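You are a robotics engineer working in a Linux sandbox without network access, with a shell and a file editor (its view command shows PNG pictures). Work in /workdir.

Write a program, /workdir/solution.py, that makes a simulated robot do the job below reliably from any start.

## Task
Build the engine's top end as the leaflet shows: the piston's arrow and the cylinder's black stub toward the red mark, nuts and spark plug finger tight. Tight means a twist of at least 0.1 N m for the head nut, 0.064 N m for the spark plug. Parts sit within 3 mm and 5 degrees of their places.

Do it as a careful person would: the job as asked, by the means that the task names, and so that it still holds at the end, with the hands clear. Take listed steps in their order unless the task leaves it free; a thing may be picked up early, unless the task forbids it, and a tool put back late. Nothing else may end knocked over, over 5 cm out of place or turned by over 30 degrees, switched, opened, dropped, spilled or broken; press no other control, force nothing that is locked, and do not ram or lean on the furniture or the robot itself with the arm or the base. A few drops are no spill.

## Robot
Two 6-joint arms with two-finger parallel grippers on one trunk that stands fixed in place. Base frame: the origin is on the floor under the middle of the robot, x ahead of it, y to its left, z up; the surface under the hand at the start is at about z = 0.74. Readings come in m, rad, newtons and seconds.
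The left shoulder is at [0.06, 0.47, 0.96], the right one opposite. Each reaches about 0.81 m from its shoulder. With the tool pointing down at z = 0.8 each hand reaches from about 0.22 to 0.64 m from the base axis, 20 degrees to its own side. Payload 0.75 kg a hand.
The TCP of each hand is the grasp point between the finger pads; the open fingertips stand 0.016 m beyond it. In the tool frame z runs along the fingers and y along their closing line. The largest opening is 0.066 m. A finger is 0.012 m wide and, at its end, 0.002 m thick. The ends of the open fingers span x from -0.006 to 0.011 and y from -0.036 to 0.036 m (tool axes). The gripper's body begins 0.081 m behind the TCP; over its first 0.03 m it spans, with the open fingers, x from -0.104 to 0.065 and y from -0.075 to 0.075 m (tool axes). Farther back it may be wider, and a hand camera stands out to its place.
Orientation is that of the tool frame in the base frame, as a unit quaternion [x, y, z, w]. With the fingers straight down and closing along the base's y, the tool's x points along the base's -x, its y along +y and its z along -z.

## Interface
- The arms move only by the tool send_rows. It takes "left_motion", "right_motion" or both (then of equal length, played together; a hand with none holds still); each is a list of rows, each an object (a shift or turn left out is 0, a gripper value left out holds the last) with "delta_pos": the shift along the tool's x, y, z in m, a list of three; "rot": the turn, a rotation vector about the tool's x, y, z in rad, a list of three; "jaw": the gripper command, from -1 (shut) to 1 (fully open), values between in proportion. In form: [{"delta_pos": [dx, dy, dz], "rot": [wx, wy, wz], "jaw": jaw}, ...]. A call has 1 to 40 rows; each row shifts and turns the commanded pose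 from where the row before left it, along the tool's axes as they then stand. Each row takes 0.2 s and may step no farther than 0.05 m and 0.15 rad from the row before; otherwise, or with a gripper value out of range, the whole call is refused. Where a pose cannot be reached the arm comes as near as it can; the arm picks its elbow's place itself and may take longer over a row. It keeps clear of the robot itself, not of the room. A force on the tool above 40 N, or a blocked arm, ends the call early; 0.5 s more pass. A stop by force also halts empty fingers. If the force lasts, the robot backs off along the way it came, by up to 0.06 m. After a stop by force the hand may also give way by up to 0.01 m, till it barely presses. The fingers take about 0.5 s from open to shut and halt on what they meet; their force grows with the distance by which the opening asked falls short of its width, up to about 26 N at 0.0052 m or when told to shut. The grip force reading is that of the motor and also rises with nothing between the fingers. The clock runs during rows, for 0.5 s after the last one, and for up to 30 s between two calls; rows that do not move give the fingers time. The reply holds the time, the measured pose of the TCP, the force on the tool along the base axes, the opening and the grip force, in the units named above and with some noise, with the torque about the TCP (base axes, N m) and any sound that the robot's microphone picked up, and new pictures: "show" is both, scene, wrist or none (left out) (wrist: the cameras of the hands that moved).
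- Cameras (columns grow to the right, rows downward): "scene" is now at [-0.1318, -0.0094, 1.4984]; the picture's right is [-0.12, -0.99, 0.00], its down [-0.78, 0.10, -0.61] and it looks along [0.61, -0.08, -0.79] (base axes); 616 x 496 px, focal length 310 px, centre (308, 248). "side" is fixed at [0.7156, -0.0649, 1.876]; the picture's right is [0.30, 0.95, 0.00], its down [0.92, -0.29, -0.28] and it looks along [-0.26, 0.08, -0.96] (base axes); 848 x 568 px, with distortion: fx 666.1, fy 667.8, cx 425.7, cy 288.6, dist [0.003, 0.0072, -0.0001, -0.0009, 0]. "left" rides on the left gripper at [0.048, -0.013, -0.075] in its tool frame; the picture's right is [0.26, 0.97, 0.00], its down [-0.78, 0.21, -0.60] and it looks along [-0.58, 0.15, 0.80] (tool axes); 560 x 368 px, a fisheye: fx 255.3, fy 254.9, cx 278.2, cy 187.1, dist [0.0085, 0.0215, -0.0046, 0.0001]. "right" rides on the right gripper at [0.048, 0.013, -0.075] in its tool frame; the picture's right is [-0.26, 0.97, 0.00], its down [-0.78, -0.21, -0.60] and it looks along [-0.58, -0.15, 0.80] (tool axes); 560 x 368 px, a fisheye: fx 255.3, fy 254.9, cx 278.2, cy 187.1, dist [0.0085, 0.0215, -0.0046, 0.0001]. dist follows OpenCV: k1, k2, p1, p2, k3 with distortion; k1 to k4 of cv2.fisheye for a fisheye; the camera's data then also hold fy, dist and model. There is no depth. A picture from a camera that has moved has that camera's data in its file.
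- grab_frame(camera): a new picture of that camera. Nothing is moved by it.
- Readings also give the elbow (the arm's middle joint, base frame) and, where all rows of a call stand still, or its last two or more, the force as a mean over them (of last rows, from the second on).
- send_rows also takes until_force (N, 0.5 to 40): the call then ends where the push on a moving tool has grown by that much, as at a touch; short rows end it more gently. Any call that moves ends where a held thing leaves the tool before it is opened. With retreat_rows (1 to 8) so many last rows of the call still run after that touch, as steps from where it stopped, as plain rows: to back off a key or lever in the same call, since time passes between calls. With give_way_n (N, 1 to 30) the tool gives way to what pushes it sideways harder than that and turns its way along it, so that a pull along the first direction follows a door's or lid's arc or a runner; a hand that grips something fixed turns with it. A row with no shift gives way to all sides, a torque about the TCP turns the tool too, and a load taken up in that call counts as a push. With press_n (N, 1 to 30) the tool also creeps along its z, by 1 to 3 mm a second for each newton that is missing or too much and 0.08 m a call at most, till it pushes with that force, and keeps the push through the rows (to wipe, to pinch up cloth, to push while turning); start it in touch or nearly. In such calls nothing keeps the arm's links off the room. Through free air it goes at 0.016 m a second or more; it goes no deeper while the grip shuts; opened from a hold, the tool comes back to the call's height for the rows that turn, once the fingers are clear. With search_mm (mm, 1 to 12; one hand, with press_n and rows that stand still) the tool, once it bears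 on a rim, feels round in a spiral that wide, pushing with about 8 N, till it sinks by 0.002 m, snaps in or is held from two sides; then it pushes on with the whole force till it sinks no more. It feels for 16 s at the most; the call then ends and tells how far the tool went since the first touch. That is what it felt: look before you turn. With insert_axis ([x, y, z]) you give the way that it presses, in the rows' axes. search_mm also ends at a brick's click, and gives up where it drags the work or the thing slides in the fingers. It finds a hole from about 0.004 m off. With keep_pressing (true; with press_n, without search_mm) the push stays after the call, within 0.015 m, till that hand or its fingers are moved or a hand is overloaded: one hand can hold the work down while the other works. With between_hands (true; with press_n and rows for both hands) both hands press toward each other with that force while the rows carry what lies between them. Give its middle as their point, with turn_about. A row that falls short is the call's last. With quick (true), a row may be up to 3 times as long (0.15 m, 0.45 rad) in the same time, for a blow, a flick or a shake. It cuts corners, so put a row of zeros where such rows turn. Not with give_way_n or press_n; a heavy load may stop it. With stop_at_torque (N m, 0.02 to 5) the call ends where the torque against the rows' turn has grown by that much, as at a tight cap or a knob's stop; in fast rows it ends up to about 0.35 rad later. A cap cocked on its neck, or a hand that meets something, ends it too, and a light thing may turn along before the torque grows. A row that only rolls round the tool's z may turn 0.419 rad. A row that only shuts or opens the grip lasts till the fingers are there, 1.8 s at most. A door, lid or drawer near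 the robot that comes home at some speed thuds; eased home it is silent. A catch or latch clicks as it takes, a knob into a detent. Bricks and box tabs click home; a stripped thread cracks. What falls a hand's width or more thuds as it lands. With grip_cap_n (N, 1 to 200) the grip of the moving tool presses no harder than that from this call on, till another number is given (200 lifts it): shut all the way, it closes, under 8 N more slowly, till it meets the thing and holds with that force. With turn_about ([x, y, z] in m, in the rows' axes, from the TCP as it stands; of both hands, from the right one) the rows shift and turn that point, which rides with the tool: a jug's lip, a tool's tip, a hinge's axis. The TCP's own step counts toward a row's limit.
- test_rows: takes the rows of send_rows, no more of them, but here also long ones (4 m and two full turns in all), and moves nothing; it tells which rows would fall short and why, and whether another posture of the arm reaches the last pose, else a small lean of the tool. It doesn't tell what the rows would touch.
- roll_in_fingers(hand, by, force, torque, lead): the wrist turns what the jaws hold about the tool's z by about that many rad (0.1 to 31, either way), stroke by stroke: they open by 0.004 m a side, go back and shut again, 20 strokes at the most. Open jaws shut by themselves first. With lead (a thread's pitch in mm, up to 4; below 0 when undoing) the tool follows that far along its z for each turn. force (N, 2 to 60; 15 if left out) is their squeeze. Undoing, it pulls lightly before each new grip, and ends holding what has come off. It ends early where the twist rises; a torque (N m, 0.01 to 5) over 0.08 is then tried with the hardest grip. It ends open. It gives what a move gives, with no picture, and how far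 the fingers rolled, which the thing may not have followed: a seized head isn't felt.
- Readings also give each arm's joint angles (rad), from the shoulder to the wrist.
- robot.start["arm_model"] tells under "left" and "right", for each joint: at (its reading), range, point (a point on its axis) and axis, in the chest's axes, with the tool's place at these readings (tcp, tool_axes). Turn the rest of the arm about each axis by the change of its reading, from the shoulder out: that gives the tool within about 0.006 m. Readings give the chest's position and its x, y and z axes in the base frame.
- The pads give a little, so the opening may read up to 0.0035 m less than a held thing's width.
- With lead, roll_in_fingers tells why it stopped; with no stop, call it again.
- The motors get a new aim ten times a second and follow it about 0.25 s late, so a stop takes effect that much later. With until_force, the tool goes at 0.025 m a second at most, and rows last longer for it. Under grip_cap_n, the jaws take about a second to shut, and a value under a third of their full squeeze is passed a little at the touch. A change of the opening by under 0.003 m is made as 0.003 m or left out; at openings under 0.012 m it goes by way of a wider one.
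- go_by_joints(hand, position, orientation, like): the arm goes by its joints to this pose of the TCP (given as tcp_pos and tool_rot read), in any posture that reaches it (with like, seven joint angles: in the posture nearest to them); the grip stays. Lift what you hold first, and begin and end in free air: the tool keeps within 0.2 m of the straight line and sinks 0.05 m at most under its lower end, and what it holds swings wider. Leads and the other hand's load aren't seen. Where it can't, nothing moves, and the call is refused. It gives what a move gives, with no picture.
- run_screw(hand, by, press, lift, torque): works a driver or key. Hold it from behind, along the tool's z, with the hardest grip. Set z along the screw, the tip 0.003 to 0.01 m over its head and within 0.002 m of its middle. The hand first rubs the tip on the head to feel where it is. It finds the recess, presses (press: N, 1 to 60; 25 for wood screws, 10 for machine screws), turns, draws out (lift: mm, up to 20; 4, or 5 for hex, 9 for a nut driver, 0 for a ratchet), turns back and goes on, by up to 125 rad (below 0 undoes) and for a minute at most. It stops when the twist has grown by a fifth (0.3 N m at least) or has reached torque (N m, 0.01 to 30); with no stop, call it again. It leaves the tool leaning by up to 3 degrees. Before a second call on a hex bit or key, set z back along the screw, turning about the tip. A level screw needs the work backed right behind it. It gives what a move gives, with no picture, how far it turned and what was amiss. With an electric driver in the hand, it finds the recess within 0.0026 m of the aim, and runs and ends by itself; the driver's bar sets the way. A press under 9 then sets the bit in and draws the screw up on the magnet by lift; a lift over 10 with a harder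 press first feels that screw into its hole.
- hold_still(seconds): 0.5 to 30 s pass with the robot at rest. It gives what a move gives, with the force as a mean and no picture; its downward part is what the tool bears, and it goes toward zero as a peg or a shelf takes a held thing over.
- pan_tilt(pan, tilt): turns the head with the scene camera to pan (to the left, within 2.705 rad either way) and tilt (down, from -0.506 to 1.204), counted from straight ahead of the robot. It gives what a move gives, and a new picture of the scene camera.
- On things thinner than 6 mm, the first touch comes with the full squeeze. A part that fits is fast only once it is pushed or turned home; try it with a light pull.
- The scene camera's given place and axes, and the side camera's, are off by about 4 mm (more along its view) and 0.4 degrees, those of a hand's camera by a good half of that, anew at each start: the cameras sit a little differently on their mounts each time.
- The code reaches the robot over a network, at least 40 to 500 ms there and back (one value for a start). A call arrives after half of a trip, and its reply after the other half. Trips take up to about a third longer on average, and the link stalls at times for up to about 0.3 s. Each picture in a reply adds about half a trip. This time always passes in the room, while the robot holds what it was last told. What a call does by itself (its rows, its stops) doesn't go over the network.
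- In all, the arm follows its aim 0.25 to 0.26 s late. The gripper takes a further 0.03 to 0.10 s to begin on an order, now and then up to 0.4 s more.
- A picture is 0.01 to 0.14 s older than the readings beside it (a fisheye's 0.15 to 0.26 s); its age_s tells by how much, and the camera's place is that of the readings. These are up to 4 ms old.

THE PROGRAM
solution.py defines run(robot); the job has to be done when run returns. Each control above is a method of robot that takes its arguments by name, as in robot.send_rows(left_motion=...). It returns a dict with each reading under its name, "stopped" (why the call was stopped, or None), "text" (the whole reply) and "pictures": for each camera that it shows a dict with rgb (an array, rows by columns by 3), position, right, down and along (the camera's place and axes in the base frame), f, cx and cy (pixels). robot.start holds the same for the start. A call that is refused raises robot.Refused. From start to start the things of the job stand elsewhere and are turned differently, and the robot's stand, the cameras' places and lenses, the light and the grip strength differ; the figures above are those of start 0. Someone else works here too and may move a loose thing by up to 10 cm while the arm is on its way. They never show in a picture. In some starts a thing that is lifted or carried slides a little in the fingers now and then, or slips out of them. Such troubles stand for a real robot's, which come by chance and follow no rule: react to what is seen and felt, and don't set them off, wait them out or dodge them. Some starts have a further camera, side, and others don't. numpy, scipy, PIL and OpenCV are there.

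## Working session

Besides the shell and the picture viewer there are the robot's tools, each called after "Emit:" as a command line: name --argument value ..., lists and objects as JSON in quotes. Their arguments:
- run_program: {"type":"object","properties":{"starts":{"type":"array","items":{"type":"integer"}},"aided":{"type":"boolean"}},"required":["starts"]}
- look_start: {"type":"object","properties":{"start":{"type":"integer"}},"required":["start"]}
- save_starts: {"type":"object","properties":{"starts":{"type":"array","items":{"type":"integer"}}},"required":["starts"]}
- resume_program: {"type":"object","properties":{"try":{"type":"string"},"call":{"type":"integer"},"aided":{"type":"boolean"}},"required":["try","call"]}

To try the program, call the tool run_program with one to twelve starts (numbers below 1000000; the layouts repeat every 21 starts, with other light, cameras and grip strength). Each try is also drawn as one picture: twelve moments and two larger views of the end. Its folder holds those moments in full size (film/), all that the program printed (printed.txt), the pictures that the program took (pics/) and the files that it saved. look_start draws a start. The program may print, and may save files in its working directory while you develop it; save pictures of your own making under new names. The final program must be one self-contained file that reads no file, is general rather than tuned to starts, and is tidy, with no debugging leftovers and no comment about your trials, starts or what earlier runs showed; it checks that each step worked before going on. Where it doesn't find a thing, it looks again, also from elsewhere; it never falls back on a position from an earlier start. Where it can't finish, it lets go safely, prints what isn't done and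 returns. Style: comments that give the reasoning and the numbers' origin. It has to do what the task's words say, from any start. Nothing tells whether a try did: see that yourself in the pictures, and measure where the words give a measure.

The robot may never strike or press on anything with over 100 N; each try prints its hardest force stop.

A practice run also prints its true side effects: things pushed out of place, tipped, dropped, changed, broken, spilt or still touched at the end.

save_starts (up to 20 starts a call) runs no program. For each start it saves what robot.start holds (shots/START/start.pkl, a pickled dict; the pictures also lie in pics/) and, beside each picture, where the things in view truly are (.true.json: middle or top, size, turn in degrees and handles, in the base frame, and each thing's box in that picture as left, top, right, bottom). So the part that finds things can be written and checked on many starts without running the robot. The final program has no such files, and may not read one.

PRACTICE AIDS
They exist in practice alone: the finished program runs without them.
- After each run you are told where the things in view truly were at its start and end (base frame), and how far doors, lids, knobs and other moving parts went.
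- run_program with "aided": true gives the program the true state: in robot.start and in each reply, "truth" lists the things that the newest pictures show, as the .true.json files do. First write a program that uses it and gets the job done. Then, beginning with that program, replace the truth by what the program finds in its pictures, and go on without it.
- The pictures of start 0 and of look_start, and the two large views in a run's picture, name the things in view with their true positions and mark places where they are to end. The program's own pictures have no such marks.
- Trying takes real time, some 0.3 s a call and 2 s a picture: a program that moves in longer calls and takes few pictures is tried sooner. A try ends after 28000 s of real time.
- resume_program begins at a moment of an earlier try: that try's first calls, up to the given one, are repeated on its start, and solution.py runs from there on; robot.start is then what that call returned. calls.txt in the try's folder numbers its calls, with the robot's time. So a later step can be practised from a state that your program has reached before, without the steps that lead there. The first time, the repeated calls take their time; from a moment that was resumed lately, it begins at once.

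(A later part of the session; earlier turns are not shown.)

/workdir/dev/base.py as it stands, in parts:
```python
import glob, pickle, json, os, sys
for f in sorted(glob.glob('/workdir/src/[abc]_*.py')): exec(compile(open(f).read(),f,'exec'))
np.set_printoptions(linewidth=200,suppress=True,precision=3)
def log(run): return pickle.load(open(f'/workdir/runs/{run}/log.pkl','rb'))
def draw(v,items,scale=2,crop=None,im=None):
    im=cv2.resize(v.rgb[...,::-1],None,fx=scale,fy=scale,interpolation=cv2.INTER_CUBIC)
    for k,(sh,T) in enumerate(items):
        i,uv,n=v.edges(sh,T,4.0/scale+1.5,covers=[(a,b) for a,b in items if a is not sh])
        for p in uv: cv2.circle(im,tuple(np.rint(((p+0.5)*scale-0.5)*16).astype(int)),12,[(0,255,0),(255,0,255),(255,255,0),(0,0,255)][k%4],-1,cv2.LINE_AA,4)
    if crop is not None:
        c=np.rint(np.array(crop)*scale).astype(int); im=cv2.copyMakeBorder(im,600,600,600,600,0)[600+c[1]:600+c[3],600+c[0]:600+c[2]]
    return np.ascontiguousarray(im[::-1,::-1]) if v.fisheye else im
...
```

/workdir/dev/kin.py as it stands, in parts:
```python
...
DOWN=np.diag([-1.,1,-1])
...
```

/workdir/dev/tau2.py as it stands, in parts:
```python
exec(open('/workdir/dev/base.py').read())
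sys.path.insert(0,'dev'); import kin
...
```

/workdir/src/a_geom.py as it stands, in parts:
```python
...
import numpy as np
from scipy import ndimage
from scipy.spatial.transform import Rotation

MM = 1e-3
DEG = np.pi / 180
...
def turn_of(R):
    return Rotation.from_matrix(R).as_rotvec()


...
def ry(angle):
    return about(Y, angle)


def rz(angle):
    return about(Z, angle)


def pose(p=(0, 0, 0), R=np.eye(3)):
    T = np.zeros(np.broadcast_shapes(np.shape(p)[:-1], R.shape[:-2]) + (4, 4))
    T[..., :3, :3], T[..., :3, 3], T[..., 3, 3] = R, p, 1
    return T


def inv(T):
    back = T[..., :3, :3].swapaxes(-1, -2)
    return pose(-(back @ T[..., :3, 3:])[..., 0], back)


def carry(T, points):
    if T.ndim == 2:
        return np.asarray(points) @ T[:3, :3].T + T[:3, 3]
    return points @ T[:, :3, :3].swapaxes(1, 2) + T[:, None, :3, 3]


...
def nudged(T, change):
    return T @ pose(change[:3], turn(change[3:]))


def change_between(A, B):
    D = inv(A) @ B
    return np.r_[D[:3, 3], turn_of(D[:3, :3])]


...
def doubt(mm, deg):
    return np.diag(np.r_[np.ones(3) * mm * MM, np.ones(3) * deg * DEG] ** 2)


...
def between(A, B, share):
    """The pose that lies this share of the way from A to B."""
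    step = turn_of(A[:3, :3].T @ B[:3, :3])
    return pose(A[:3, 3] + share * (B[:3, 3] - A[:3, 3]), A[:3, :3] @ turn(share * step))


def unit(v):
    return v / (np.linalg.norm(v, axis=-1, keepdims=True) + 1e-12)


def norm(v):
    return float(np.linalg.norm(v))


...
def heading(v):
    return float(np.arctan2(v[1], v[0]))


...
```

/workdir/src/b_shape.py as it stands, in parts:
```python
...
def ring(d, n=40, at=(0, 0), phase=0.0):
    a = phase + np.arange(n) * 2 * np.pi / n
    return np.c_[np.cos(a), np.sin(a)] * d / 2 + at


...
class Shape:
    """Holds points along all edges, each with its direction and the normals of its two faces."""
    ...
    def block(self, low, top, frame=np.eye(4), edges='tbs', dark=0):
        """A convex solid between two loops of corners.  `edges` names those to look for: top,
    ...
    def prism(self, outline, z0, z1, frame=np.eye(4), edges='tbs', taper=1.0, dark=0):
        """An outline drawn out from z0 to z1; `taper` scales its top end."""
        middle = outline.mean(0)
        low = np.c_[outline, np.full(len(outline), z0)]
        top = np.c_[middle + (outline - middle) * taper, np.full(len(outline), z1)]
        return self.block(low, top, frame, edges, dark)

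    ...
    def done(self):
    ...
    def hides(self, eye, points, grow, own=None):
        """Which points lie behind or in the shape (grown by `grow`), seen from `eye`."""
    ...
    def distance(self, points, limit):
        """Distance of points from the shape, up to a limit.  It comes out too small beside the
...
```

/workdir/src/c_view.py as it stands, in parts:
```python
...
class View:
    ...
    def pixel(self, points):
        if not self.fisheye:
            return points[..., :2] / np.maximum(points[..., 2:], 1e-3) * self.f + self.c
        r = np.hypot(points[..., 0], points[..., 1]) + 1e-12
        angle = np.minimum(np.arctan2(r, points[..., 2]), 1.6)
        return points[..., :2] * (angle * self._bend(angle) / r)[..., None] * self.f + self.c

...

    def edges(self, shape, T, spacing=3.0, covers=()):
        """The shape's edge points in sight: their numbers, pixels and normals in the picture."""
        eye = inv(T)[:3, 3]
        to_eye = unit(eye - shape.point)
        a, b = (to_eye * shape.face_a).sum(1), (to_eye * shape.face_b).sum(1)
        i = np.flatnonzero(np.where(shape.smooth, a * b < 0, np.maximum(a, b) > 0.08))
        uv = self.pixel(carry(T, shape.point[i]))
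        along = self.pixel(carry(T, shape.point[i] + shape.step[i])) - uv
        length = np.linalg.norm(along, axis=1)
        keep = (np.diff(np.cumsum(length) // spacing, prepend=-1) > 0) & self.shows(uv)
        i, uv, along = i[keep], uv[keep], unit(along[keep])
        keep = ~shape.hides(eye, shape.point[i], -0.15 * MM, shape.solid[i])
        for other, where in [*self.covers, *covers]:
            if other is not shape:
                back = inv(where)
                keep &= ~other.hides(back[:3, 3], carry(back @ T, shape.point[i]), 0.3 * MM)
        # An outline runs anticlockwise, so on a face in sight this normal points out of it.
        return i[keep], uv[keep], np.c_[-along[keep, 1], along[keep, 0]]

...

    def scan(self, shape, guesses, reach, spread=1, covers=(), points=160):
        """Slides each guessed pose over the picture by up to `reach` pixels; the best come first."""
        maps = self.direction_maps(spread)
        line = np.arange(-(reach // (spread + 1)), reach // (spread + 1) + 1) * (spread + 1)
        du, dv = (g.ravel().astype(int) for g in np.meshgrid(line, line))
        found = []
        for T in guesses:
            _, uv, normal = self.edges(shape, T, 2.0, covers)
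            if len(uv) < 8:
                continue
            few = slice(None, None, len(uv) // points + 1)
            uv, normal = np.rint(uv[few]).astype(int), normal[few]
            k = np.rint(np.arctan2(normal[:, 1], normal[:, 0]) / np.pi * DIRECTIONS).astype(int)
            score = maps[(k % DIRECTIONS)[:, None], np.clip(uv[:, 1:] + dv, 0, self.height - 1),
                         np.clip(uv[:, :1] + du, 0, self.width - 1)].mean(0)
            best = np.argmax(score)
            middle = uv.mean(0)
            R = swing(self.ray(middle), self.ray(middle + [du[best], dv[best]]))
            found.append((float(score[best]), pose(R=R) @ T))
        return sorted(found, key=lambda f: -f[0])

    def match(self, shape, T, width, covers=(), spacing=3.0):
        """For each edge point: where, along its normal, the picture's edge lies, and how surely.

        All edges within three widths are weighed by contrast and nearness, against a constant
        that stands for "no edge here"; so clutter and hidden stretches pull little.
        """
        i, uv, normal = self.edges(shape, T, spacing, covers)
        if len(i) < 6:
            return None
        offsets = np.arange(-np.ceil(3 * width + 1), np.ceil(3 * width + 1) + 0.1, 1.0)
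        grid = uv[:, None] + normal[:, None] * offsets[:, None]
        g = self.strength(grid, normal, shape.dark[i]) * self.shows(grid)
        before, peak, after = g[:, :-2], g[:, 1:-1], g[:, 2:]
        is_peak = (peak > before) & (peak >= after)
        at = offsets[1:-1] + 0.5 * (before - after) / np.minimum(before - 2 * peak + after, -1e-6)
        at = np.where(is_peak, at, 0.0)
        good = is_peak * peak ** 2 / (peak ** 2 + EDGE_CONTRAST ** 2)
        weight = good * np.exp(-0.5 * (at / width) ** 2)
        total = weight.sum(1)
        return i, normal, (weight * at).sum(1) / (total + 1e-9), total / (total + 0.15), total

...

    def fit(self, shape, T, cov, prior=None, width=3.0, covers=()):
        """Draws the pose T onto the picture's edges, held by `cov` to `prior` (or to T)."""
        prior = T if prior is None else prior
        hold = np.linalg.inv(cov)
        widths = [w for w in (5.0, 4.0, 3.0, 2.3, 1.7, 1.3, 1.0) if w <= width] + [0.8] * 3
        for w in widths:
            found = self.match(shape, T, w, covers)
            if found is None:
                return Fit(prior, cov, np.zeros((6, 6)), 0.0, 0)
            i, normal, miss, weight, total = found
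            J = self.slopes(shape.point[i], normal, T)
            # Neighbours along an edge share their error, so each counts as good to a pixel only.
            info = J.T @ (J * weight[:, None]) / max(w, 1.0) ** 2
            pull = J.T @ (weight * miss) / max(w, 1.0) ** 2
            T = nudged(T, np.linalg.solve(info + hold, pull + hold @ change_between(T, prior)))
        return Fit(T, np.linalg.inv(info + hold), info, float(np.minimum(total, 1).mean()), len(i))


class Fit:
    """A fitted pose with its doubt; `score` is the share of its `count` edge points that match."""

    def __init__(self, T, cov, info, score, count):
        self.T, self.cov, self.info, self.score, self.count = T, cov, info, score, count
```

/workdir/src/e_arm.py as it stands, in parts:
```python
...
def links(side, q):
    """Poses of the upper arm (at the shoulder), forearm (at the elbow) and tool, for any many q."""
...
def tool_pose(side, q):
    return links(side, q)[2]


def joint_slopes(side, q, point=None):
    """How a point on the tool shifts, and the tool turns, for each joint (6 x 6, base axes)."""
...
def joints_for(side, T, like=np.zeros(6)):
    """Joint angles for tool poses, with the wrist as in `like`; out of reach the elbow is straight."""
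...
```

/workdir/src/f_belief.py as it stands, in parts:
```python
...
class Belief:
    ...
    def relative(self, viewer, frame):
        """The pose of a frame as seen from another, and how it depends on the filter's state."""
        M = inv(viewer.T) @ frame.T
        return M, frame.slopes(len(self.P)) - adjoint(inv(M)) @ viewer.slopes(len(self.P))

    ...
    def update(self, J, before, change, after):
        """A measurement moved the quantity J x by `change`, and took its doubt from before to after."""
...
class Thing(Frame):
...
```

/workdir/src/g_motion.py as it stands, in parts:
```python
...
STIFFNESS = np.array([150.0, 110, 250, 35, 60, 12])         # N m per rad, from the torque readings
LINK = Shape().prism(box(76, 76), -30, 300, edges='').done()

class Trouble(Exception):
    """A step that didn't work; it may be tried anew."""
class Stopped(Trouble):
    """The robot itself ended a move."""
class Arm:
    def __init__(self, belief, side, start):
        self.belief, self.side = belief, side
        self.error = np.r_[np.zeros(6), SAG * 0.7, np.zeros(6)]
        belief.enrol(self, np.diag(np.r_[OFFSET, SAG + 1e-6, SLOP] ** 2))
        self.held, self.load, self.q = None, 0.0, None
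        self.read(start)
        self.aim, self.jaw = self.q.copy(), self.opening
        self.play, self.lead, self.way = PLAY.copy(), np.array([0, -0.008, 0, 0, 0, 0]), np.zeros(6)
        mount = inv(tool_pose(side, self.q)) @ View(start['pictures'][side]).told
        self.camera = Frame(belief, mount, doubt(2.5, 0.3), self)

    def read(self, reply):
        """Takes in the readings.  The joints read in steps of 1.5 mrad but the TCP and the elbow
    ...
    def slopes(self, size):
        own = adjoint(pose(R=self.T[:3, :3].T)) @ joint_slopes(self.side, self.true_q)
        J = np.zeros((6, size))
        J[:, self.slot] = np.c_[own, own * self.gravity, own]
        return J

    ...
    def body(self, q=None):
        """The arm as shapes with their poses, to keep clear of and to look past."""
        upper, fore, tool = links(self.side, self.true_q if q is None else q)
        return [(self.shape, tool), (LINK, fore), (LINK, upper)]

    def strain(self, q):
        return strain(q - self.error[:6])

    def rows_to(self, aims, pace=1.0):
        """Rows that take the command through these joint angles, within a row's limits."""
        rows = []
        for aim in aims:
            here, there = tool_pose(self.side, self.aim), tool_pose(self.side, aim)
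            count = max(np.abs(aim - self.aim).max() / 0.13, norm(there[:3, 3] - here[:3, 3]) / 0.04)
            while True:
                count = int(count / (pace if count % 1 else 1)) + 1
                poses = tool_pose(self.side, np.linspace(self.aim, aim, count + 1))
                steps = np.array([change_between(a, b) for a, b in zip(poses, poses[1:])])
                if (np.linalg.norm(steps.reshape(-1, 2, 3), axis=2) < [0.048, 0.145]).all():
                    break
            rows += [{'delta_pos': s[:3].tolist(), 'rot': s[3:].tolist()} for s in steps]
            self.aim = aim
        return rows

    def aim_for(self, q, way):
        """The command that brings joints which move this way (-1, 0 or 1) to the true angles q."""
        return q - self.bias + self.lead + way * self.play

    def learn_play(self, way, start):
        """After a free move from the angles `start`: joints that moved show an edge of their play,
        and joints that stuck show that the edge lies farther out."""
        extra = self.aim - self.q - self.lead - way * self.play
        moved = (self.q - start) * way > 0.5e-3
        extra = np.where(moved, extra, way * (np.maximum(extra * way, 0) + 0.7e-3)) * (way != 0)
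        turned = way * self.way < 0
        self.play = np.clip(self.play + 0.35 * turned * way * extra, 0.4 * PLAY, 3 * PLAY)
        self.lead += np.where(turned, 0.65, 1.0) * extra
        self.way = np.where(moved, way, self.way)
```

```bash
cd /workdir; python - <<'E'
s=open('src/g_motion.py').read()
a=s.index('    def rows_to(self'); b=s.index('    def learn_play')
s=s[:a]+'''    def rows_to(self, aims, pace=1.0):
        """Rows that take the command through these joint angles, at a share of the top speed."""
        rows = []
        for aim in aims:
            count = 1
            while True:
                poses = tool_pose(self.side, np.linspace(self.aim, aim, count + 1))
                steps = np.array([change_between(a, b) for a, b in zip(poses, poses[1:])])
                sizes = np.linalg.norm(steps.reshape(-1, 2, 3), axis=2) / ROW_LIMITS
                size = max(sizes.max(), np.abs(aim - self.aim).max() / count / 0.2) / pace
                if size <= 1:
                    break
                count = max(count + 1, int(count * size))
            rows += [{'delta_pos': s[:3].tolist(), 'rot': s[3:].tolist()} for s in steps]
            self.aim = aim
        return rows

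    def aims_along(self, path, push=np.zeros(6)):
        """Commands that take the true joints along a path, and the way that each last moves.

        A joint's command leads it by its play.  The play is first taken up by a command of its
        own, so that all joints set out together.  `push` is a further lead, to press with.
        """
        aims, q, ahead, last = [], self.true_q, self.aim - self.q - self.push, np.zeros(6)
        for goal in path:
            way = np.sign(goal - q) * (np.abs(goal - q) > 0.3e-3)
            wanted = np.where(way != 0, self.lead + way * self.play, ahead)
            if np.abs(wanted - ahead).max() > 0.01:
                aims.append(q - self.bias + 0.85 * wanted + 0.15 * ahead + push)
            aims.append(goal - self.bias + wanted + push)
            q, ahead, last = goal, wanted, np.where(way != 0, way, last)
        self.push = push
        return aims, last

    def best_step(self, miss, slopes):
        """The joints' step that best cures a small miss (given in units of its tolerance).

        Each joint that is moved adds a scatter, far more if it has to turn round in its play; so
        of all sets of joints that one is taken which leaves the least miss to expect.
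        """
        best, least = np.zeros(6), miss @ miss
        for used in JOINT_SETS:
            J, step = slopes[:, used], np.zeros(6)
            step[used] = np.linalg.solve(J.T @ J + 2e3 * np.eye(used.sum()), J.T @ miss)
            scatter = np.where(step * self.way > 0, 0.5e-3, 1.5e-3) * used + 0.1 * np.abs(step)
            expected = norm(miss - slopes @ step) ** 2 + norm(slopes * scatter) ** 2 / 3
            if expected < least:
                best, least = step, expected
        return best

'''+s[b:]
s=s.replace("LINK = Shape()","ROW_LIMITS = np.array([0.048, 0.145])                       # m and rad, just under the interface's\nJOINT_SETS = (np.arange(1, 64)[:, None] >> np.arange(6)) & 1 > 0\nLINK = Shape()")
s=s.replace("self.aim, self.jaw = self.q.copy(), self.opening","self.aim, self.push = self.q.copy(), np.zeros(6)")
open('src/g_motion.py','w').write(s)
E
cat > src/h_rig.py <<'E'

# ----------------------------------------------------------------------------------------------
# The robot as a whole: moves that keep clear of all that is known, and looks that keep it known.
# ----------------------------------------------------------------------------------------------

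STAND = Shape().prism(box(600, 1400, at=(-115, 0)), 0, 838, edges='')      # the robot's own table
for _y in (-470, 470):
    STAND.prism(ring(190, 12, (60, _y)), 838, 990, edges='')
STAND.done()
FAR = 0.03                  # clearances beyond this aren't told apart
FIT_FLOOR = doubt(0.15, 0.15)       # what the shapes' own errors leave of any fit
RANDOM = np.random.default_rng(0)


def clearance(side, q, opening, obstacles, load=None, limit=FAR):
    """For each of many postures: the least gap between the arm, with the points `load` of what it
    holds (in the tool's frame), and the table or the obstacles."""
    _, fore, tool = links(side, q)
    balls = HAND_BALLS[:, :3] + np.outer(HAND_BALLS[:, 4], Y * opening / 2)
    radii = HAND_BALLS[:, 3]
    if load is not None:
        balls, radii = np.vstack([balls, load]), np.r_[radii, np.zeros(len(load))]
    points = np.concatenate([carry(tool, balls), carry(fore, np.outer([0.05, 0.12, 0.19, 0.25], Z))], 1)
    radii = np.r_[radii, [0.04] * 4]
    gaps = np.minimum(points[..., 2] - TABLE - radii, limit)
    low, high = points.min(1) - limit - 0.04, points.max(1) + limit + 0.04
    for shape, T in obstacles:
        corners = carry(T, shape.corners)
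        k = np.flatnonzero(((high > corners.min(0)) & (low < corners.max(0))).all(1))
        local, grown = carry(inv(T), points[k]), (radii + limit)[:, None]
        i, j = np.nonzero(((local > shape.low - grown) & (local < shape.high + grown)).all(2))
        for few in (radii[j] < 0.008, radii[j] >= 0.008):
            a, b = i[few], j[few]
            if len(a):
                gap = shape.distance(local[a, b], limit + radii[b].max()) - radii[b]
                gaps[k[a], b] = np.minimum(gaps[k[a], b], gap)
    return gaps.min(1)


class Rig:
    def __init__(self, robot):
        self.robot, self.belief = robot, Belief()
        self.left, self.right = self.arms = [Arm(self.belief, s, robot.start) for s in SHOULDER]
        self.things, self.room = [], [(STAND, np.eye(4))]

    def other(self, arm):
        return self.left if arm is self.right else self.right

    # -- Talking to the robot --------------------------------------------------------------------

    def send(self, rows, **options):
        """Plays rows, given for each arm; a stop takes the command back to where the arm is."""
        longest = max(map(len, rows.values()))
        for first in range(0, longest, 40):
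            motions = {arm.side + '_motion': (r + [{}] * (longest - len(r)))[first:first + 40]
                       for arm, r in rows.items()}
            reply = self.robot.send_rows(**motions, **options)
            for arm in self.arms:
                arm.read(reply)
            if reply['stopped']:
                for arm in rows:
                    arm.aim, arm.push = arm.q.copy(), np.zeros(6)
                raise Stopped(reply['stopped'])
        return reply

    def jaw(self, arm, opening, squeeze=200):
        self.send({arm: [{'jaw': float(np.clip(2 * opening / FULL_OPENING - 1, -1, 1))}]},
                  grip_cap_n=squeeze)

    def follow(self, arm, path, pace=1.0, force=None):
        """Takes the true joints along a path.  With a force (N, base axes; it may be zero) the tool
        is in touch and presses with that, and its lag says nothing of the joints' play."""
        push = np.zeros(6)
        if force is not None:
            push = joint_slopes(arm.side, arm.true_q)[:3].T @ force / STIFFNESS
        start = path[-2] - arm.bias if len(path) > 1 else arm.q
        aims, way = arm.aims_along(path, push)
        self.send({arm: arm.rows_to(aims, pace)})
        if force is None:
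            arm.learn_play(way * (np.abs(path[-1] - arm.bias - start) > 0.3e-3), start)

    def line(self, arm, goal, step):
        """Joint angles along the straight line from the tool to a pose, `step` apart."""
        change = change_between(arm.T, goal)
        count = int(max(norm(change[:3]), norm(change[3:]) * 0.15) / step) + 1
        path = [arm.true_q]
        for share in np.arange(1, count + 1) / count:
            path.append(joints_for(arm.side, between(arm.T, goal, share), path[-1]))
        if np.abs(np.diff(path, axis=0)).max() > 0.6 or path[-1][2] < KINK + 0.1:
            raise Trouble('the line is out of reach')
        return path[1:]

    def slide(self, arm, goal, step=0.008, force=None):
        self.follow(arm, self.line(arm, goal, step), force=force)

    def settle(self, arm, goal, across=0.5 * MM, along=1.0 * MM, axis=Z, point=TIP, tries=7):
        """Brings a point of the tool to its goal, within tolerances across and along an axis."""
        spread = across * np.eye(3) + (along - across) * np.outer(axis, axis)
        weights = np.linalg.inv(np.block([[spread, np.zeros((3, 3))],
                                          [np.zeros((3, 3)), np.eye(3) * 0.7 * DEG]]))
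        for attempt in range(tries + 1):
            here = carry(arm.T, point)
            miss = np.r_[carry(goal, point) - here, turn_of(goal[:3, :3] @ arm.T[:3, :3].T)]
            size = norm(weights @ miss)
            if size < 1.2 or attempt == tries:
                break
            if norm(miss[:3]) > 6 * MM or norm(miss[3:]) > 3 * DEG:
                self.slide(arm, goal)
                continue
            step = arm.best_step(weights @ miss, weights @ joint_slopes(arm.side, arm.true_q, here))
            if np.abs(step).max() < 0.3e-3:
                break
            self.follow(arm, [arm.true_q + step])
        return size < 2.5

    # -- Finding a way ---------------------------------------------------------------------------

    def obstacles(self, arm, but=(), other_arm=True):
        found = [(t.shape, t.T) for t in self.things if t not in but and t is not arm.held]
        return found + self.room + (self.other(arm).body() if other_arm else [])

    def gaps(self, arm, q, opening=None):
        load = None if arm.held is None else carry(arm.held.local, arm.held.kind.skin)
        return clearance(arm.side, q, arm.opening if opening is None else opening,
                         self.obstacles(arm), load)

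    def route(self, arm, goal):
        """The shortest clear way by the joints, over a few raised postures and some random ones.

        It keeps 25 mm clear, but for its ends: there the gap need only grow as the way goes on.
        """
        ends = np.array([arm.true_q, goal])
        end_gaps = self.gaps(arm, ends)
        raised = [q + lift * np.array([0, -1, bend, 0, 1 - bend, 0])
                  for q in ends for lift in (0.1, 0.25, 0.45) for bend in (0.0, 1.0)]
        raised = np.array(raised + [self.home(arm)])
        nodes = np.vstack([raised, np.tile(raised, (3, 1)) + RANDOM.normal(0, 0.22, (3 * len(raised), 6))])
        nodes = nodes[np.isfinite(arm.strain(nodes))]
        nodes = np.vstack([ends, nodes[self.gaps(arm, nodes) > 0.012]])
        lengths = np.linalg.norm((nodes[:, None] - nodes) * [0.5, 0.5, 0.4, 0.15, 0.2, 0.1], axis=2)
        costs, checked = lengths + 0.03, set()
        while True:
            before = dijkstra(costs, indices=1, return_predecessors=True)[1]
            way = [0]
            while way[-1] != 1:
                way.append(before[way[-1]])
                if way[-1] < 0 or len(checked) > 250:
                    raise Trouble('no clear way for the %s arm' % arm.side)
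            new = [e for e in zip(way, way[1:]) if e not in checked]
            if not new:
                return nodes[way[1:]]
            for a, b in new:
                q = np.linspace(nodes[a], nodes[b], int(lengths[a, b] / 0.012) + 2)
                gone = np.linalg.norm(tool_pose(arm.side, q)[:, None, :3, 3]
                                      - tool_pose(arm.side, ends)[:, :3, 3], axis=2)
                needed = np.minimum((end_gaps - 0.001 + 0.25 * gone).min(1), 0.025)
                checked.add((a, b))
                if (self.gaps(arm, q) < needed).any():
                    costs[a, b] = costs[b, a] = np.inf

    def travel(self, arm, goal):
        """Goes to joint angles; the second command at each corner keeps the arm from cutting it."""
        way = self.route(arm, goal)
        self.follow(arm, [q for q in way for _ in range(2)][:-1], 1.0 if arm.held is None else 0.7)

    def home(self, arm):
        """Above its own side of the table, where the arm hides little from the head's camera."""
        y = SHOULDER[arm.side][1]
        return joints_for(arm.side, pose((0.36, 0.9 * y, 1.02), ry(-0.3) @ DOWN))

    # -- Looking ---------------------------------------------------------------------------------

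    def shoot(self, *arms):
        """Pictures from these hands; a still row lets the arms come to rest first."""
        pictures = self.send({arm: [{}] for arm in arms}, show='wrist')['pictures']
        views = [View(pictures[arm.side]) for arm in arms]
        for arm, view in zip(arms, views):
            view.camera = arm.camera
            if arm.held is None and arm.opening > 0.03:
                self.track(view, arm, 0.7)
        return views

    def arrange(self, view, but=None):
        """Tells a picture where its camera is now believed to be, and what may hide things in it."""
        view.T, view.covers = view.camera.T, []
        bodies = [(t.shape, t.T) for t in self.things if t is not but]
        bodies += [body for arm in self.arms for body in arm.body()[(arm is but):]]
        for shape, T in bodies:
            if shape is not LINK or view.camera.parent is None:
                view.covers.append((shape, inv(view.T) @ T))

    def measure(self, view, frame):
        """Fits a frame's shape to a picture, about where it is believed to be; changes nothing."""
        self.arrange(view, frame)
        shape = frame.shape
        M, J = self.belief.relative(view.camera, frame)
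        cov = J @ self.belief.P @ J.T + FIT_FLOOR
        i = view.edges(shape, M)[0]
        if len(i) < 12:
            return Fit(M, cov, 0.0, len(i))
        view.keep_covers_near(carry(M, shape.middle), shape.radius + 0.02)
        changes = RANDOM.multivariate_normal(np.zeros(6), cov, 40)
        guesses = [nudged(M, change) for change in changes]
        points = shape.point[i[::len(i) // 12]]
        moves = np.array([view.pixel(carry(T, points)) for T in guesses]) - view.pixel(carry(M, points))
        slide, warp = moves.mean(1).std(0).max(), (moves - moves.mean(1, keepdims=True)).std()
        starts = [M]
        if slide > 1.3 or warp > 1.3:
            guesses = [M] + guesses[:int(2 * warp ** 2)]
            starts += [T for _, T in view.scan(shape, guesses, min(int(3 * slide + 2), 70))[:3]]
        fits = [view.fit(shape, T, cov, M, 2.3) for T in starts]
        for fit in fits:
            change = change_between(M, fit.T)
            fit.surprise = float(np.sqrt(change @ np.linalg.solve(cov, change)))
        return max(fits, key=lambda fit: fit.score - 0.004 * fit.surprise ** 2)

    def accept(self, view, frame, fit):
        M, J = self.belief.relative(view.camera, frame)
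        self.belief.update(J, J @ self.belief.P @ J.T + FIT_FLOOR, change_between(M, fit.T), fit.cov)

    def track(self, view, frame, least=0.45):
        """Measures a frame and takes that in, if the shape fits and is where it could be."""
        fit = self.measure(view, frame)
        fit.good = fit.count >= 12 and fit.score > least and fit.surprise < 5.5
        if fit.good:
            self.accept(view, frame, fit)
        return fit

    def vantage(self, arm, points, distance, unlike=(), slope=50 * DEG):
        """Joint angles from which the hand's camera sees these points well, from about this slope
        and from another direction than those in `unlike`."""
        middle, mount = points.mean(0), arm.camera.local
        ray = unit(TIP + [-0.004, 0, 0] - mount[:3, 3])
        radial = heading(middle - SHOULDER[arm.side])
        R = np.array([rz(radial + a * DEG) @ ry(-p * DEG) @ DOWN
                      for a in range(-135, 136, 15) for p in range(-20, 61, 10)])
        reach = np.repeat([1.0, 1.25, 1.6], len(R))
        R = np.tile(R, (3, 1, 1))
        rays = R @ ray
        eyes = middle - rays * distance * reach[:, None]
        q = joints_for(arm.side, pose(eyes - R @ mount[:3, 3], R))
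        cost = arm.strain(q) + 3 * (reach - 1) + 2 * (np.arcsin(-rays[:, 2]) - slope) ** 2
        cost += 0.15 * np.linalg.norm(q - arm.true_q, axis=1)
        for direction in unlike:
            cost += 4 * np.maximum(rays @ direction - 0.5, 0) ** 2 / 0.25
        order = np.argsort(cost)[:min(np.isfinite(cost).sum(), 150)]
        order = order[self.gaps(arm, q[order]) > 0.018][:50]
        if not len(order):
            raise Trouble('no place to look from')
        blocking = [(shape, inv(T)) for shape, T in self.obstacles(arm)]
        for k in order:
            hidden = np.any([shape.hides(carry(back, eyes[k]), carry(back, points), -0.5 * MM)
                             for shape, back in blocking], axis=0)
            cost[k] += 6 * hidden.mean()
        return q[order[np.argmin(cost[order])]]
E
python - <<'E'
s=open('/workdir/src/a_geom.py').read()
s=s.replace("from scipy import ndimage\n","from scipy.sparse.csgraph import dijkstra\n")
open('/workdir/src/a_geom.py','w').write(s)
s=open('/workdir/src/c_view.py').read()
s=s.replace("def edges(self, shape, T, spacing=3.0, covers=()):","def keep_covers_near(self, middle, radius):\n        \"\"\"Forgets the covers that can't hide anything of this ball.\"\"\"\n        def near(shape, T):\n            centre = carry(T, shape.middle)\n            share = np.clip(centre @ middle / (middle @ middle), 0, 1)\n            return norm(centre - share * middle) < shape.radius + radius * share + 0.01\n        self.covers = [cover for cover in self.covers if near(*cover)]\n\n    def edges(self, shape, T, spacing=3.0):")
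s=s.replace('''        for other, where in [*self.covers, *covers]:
            if other is not shape:
                back = inv(where)
                keep &= ~other.hides(back[:3, 3], carry(back @ T, shape.point[i]), 0.3 * MM)
''','''        for other, where in self.covers:
            back = inv(where)
            keep &= ~other.hides(back[:3, 3], carry(back @ T, shape.point[i]), 0.0)
''')
s=s.replace(", covers=(), points=160",", points=160").replace("2.0, covers)","2.0)").replace("width, covers=(), spacing","width, spacing").replace("T, spacing, covers)","T, spacing)").replace("width=3.0, covers=()","width=3.0").replace("T, w, covers)","T, w)")
s=s.replace("Fit(prior, cov, np.zeros((6, 6)), 0.0, 0)","Fit(prior, cov, 0.0, 0)").replace("np.linalg.inv(info + hold), info, float","np.linalg.inv(info + hold), float")
s=s.replace('''    def __init__(self, T, cov, info, score, count):
        self.T, self.cov, self.info, self.score, self.count = T, cov, info, score, count''','''    def __init__(self, T, cov, score, count):
        self.T, self.cov, self.score, self.count = T, cov, score, count
        self.surprise, self.good = 0.0, False''')
open('/workdir/src/c_view.py','w').write(s)
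s=open('/workdir/dev/base.py').read()
s=s.replace("src/[abc]_*.py","src/[a-y]_*.py").replace("i,uv,n=v.edges(sh,T,4.0/scale+1.5,covers=[(a,b) for a,b in items if a is not sh])","v.covers=[(a,b) for j,(a,b) in enumerate(items) if j!=k]+list(extra); i,uv,n=v.edges(sh,T,4.0/scale+1.5)").replace("crop=None,im=None","crop=None,extra=()")
open('/workdir/dev/base.py','w').write(s)
E
python - <<'E'
exec(open('/workdir/dev/base.py').read())
import time
d=pickle.load(open('shots/0/start.pkl','rb'))
class R: start=d
rig=Rig(R)
for a in rig.arms: print(a.q,tool_pose(a.side,a.q)[:3,3]-d[a.side+'_tcp_pos'],a.gravity,a.camera.local[:3,3])
q=RANDOM.uniform(-1,1,(5,6))+[0,0,1.5,0,0,0]
print(np.abs(joints_for('left',tool_pose('left',q),q)-q).max(),len(HAND_BALLS),[len(k.skin) for k in (HEAD,CYLINDER,NUT)])
rig.things.append(Thing(rig.belief,ENGINE,pose((0.46,-0.04,TABLE),rz(-np.pi/2)),doubt(3,1)))
t=time.time(); q=rig.vantage(rig.right,np.array([[0.46,-0.04,0.92]]),0.2); print(q,time.time()-t)
t=time.time(); print(rig.route(rig.right,q),time.time()-t)
t=time.time(); print(rig.route(rig.left,rig.home(rig.left)),time.time()-t)
E
```

```text
[-0.923  0.387  1.132 -0.001  1.635 -0.922] [ 0.  0. -0.] [ 0.     6.739  3.518  0.001 -0.009 -0.   ] [ 0.048 -0.013 -0.075]
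[ 0.712  0.14   1.489 -0.001  1.524  0.71 ] [-0.  0.  0.] [ 0.     5.447  3.518  0.001 -0.008 -0.   ] [ 0.048  0.013 -0.074]
3.552865552376862 158 [90, 52, 24]
[ 0.896  0.51   1.011 -0.058  1.456  0.338] 0.0360722541809082
[[ 0.896  0.51   1.011 -0.058  1.456  0.338]] 0.006558895111083984
[[-0.193 -0.361  2.102  0.063  1.106 -0.213]] 0.004714250564575195
```

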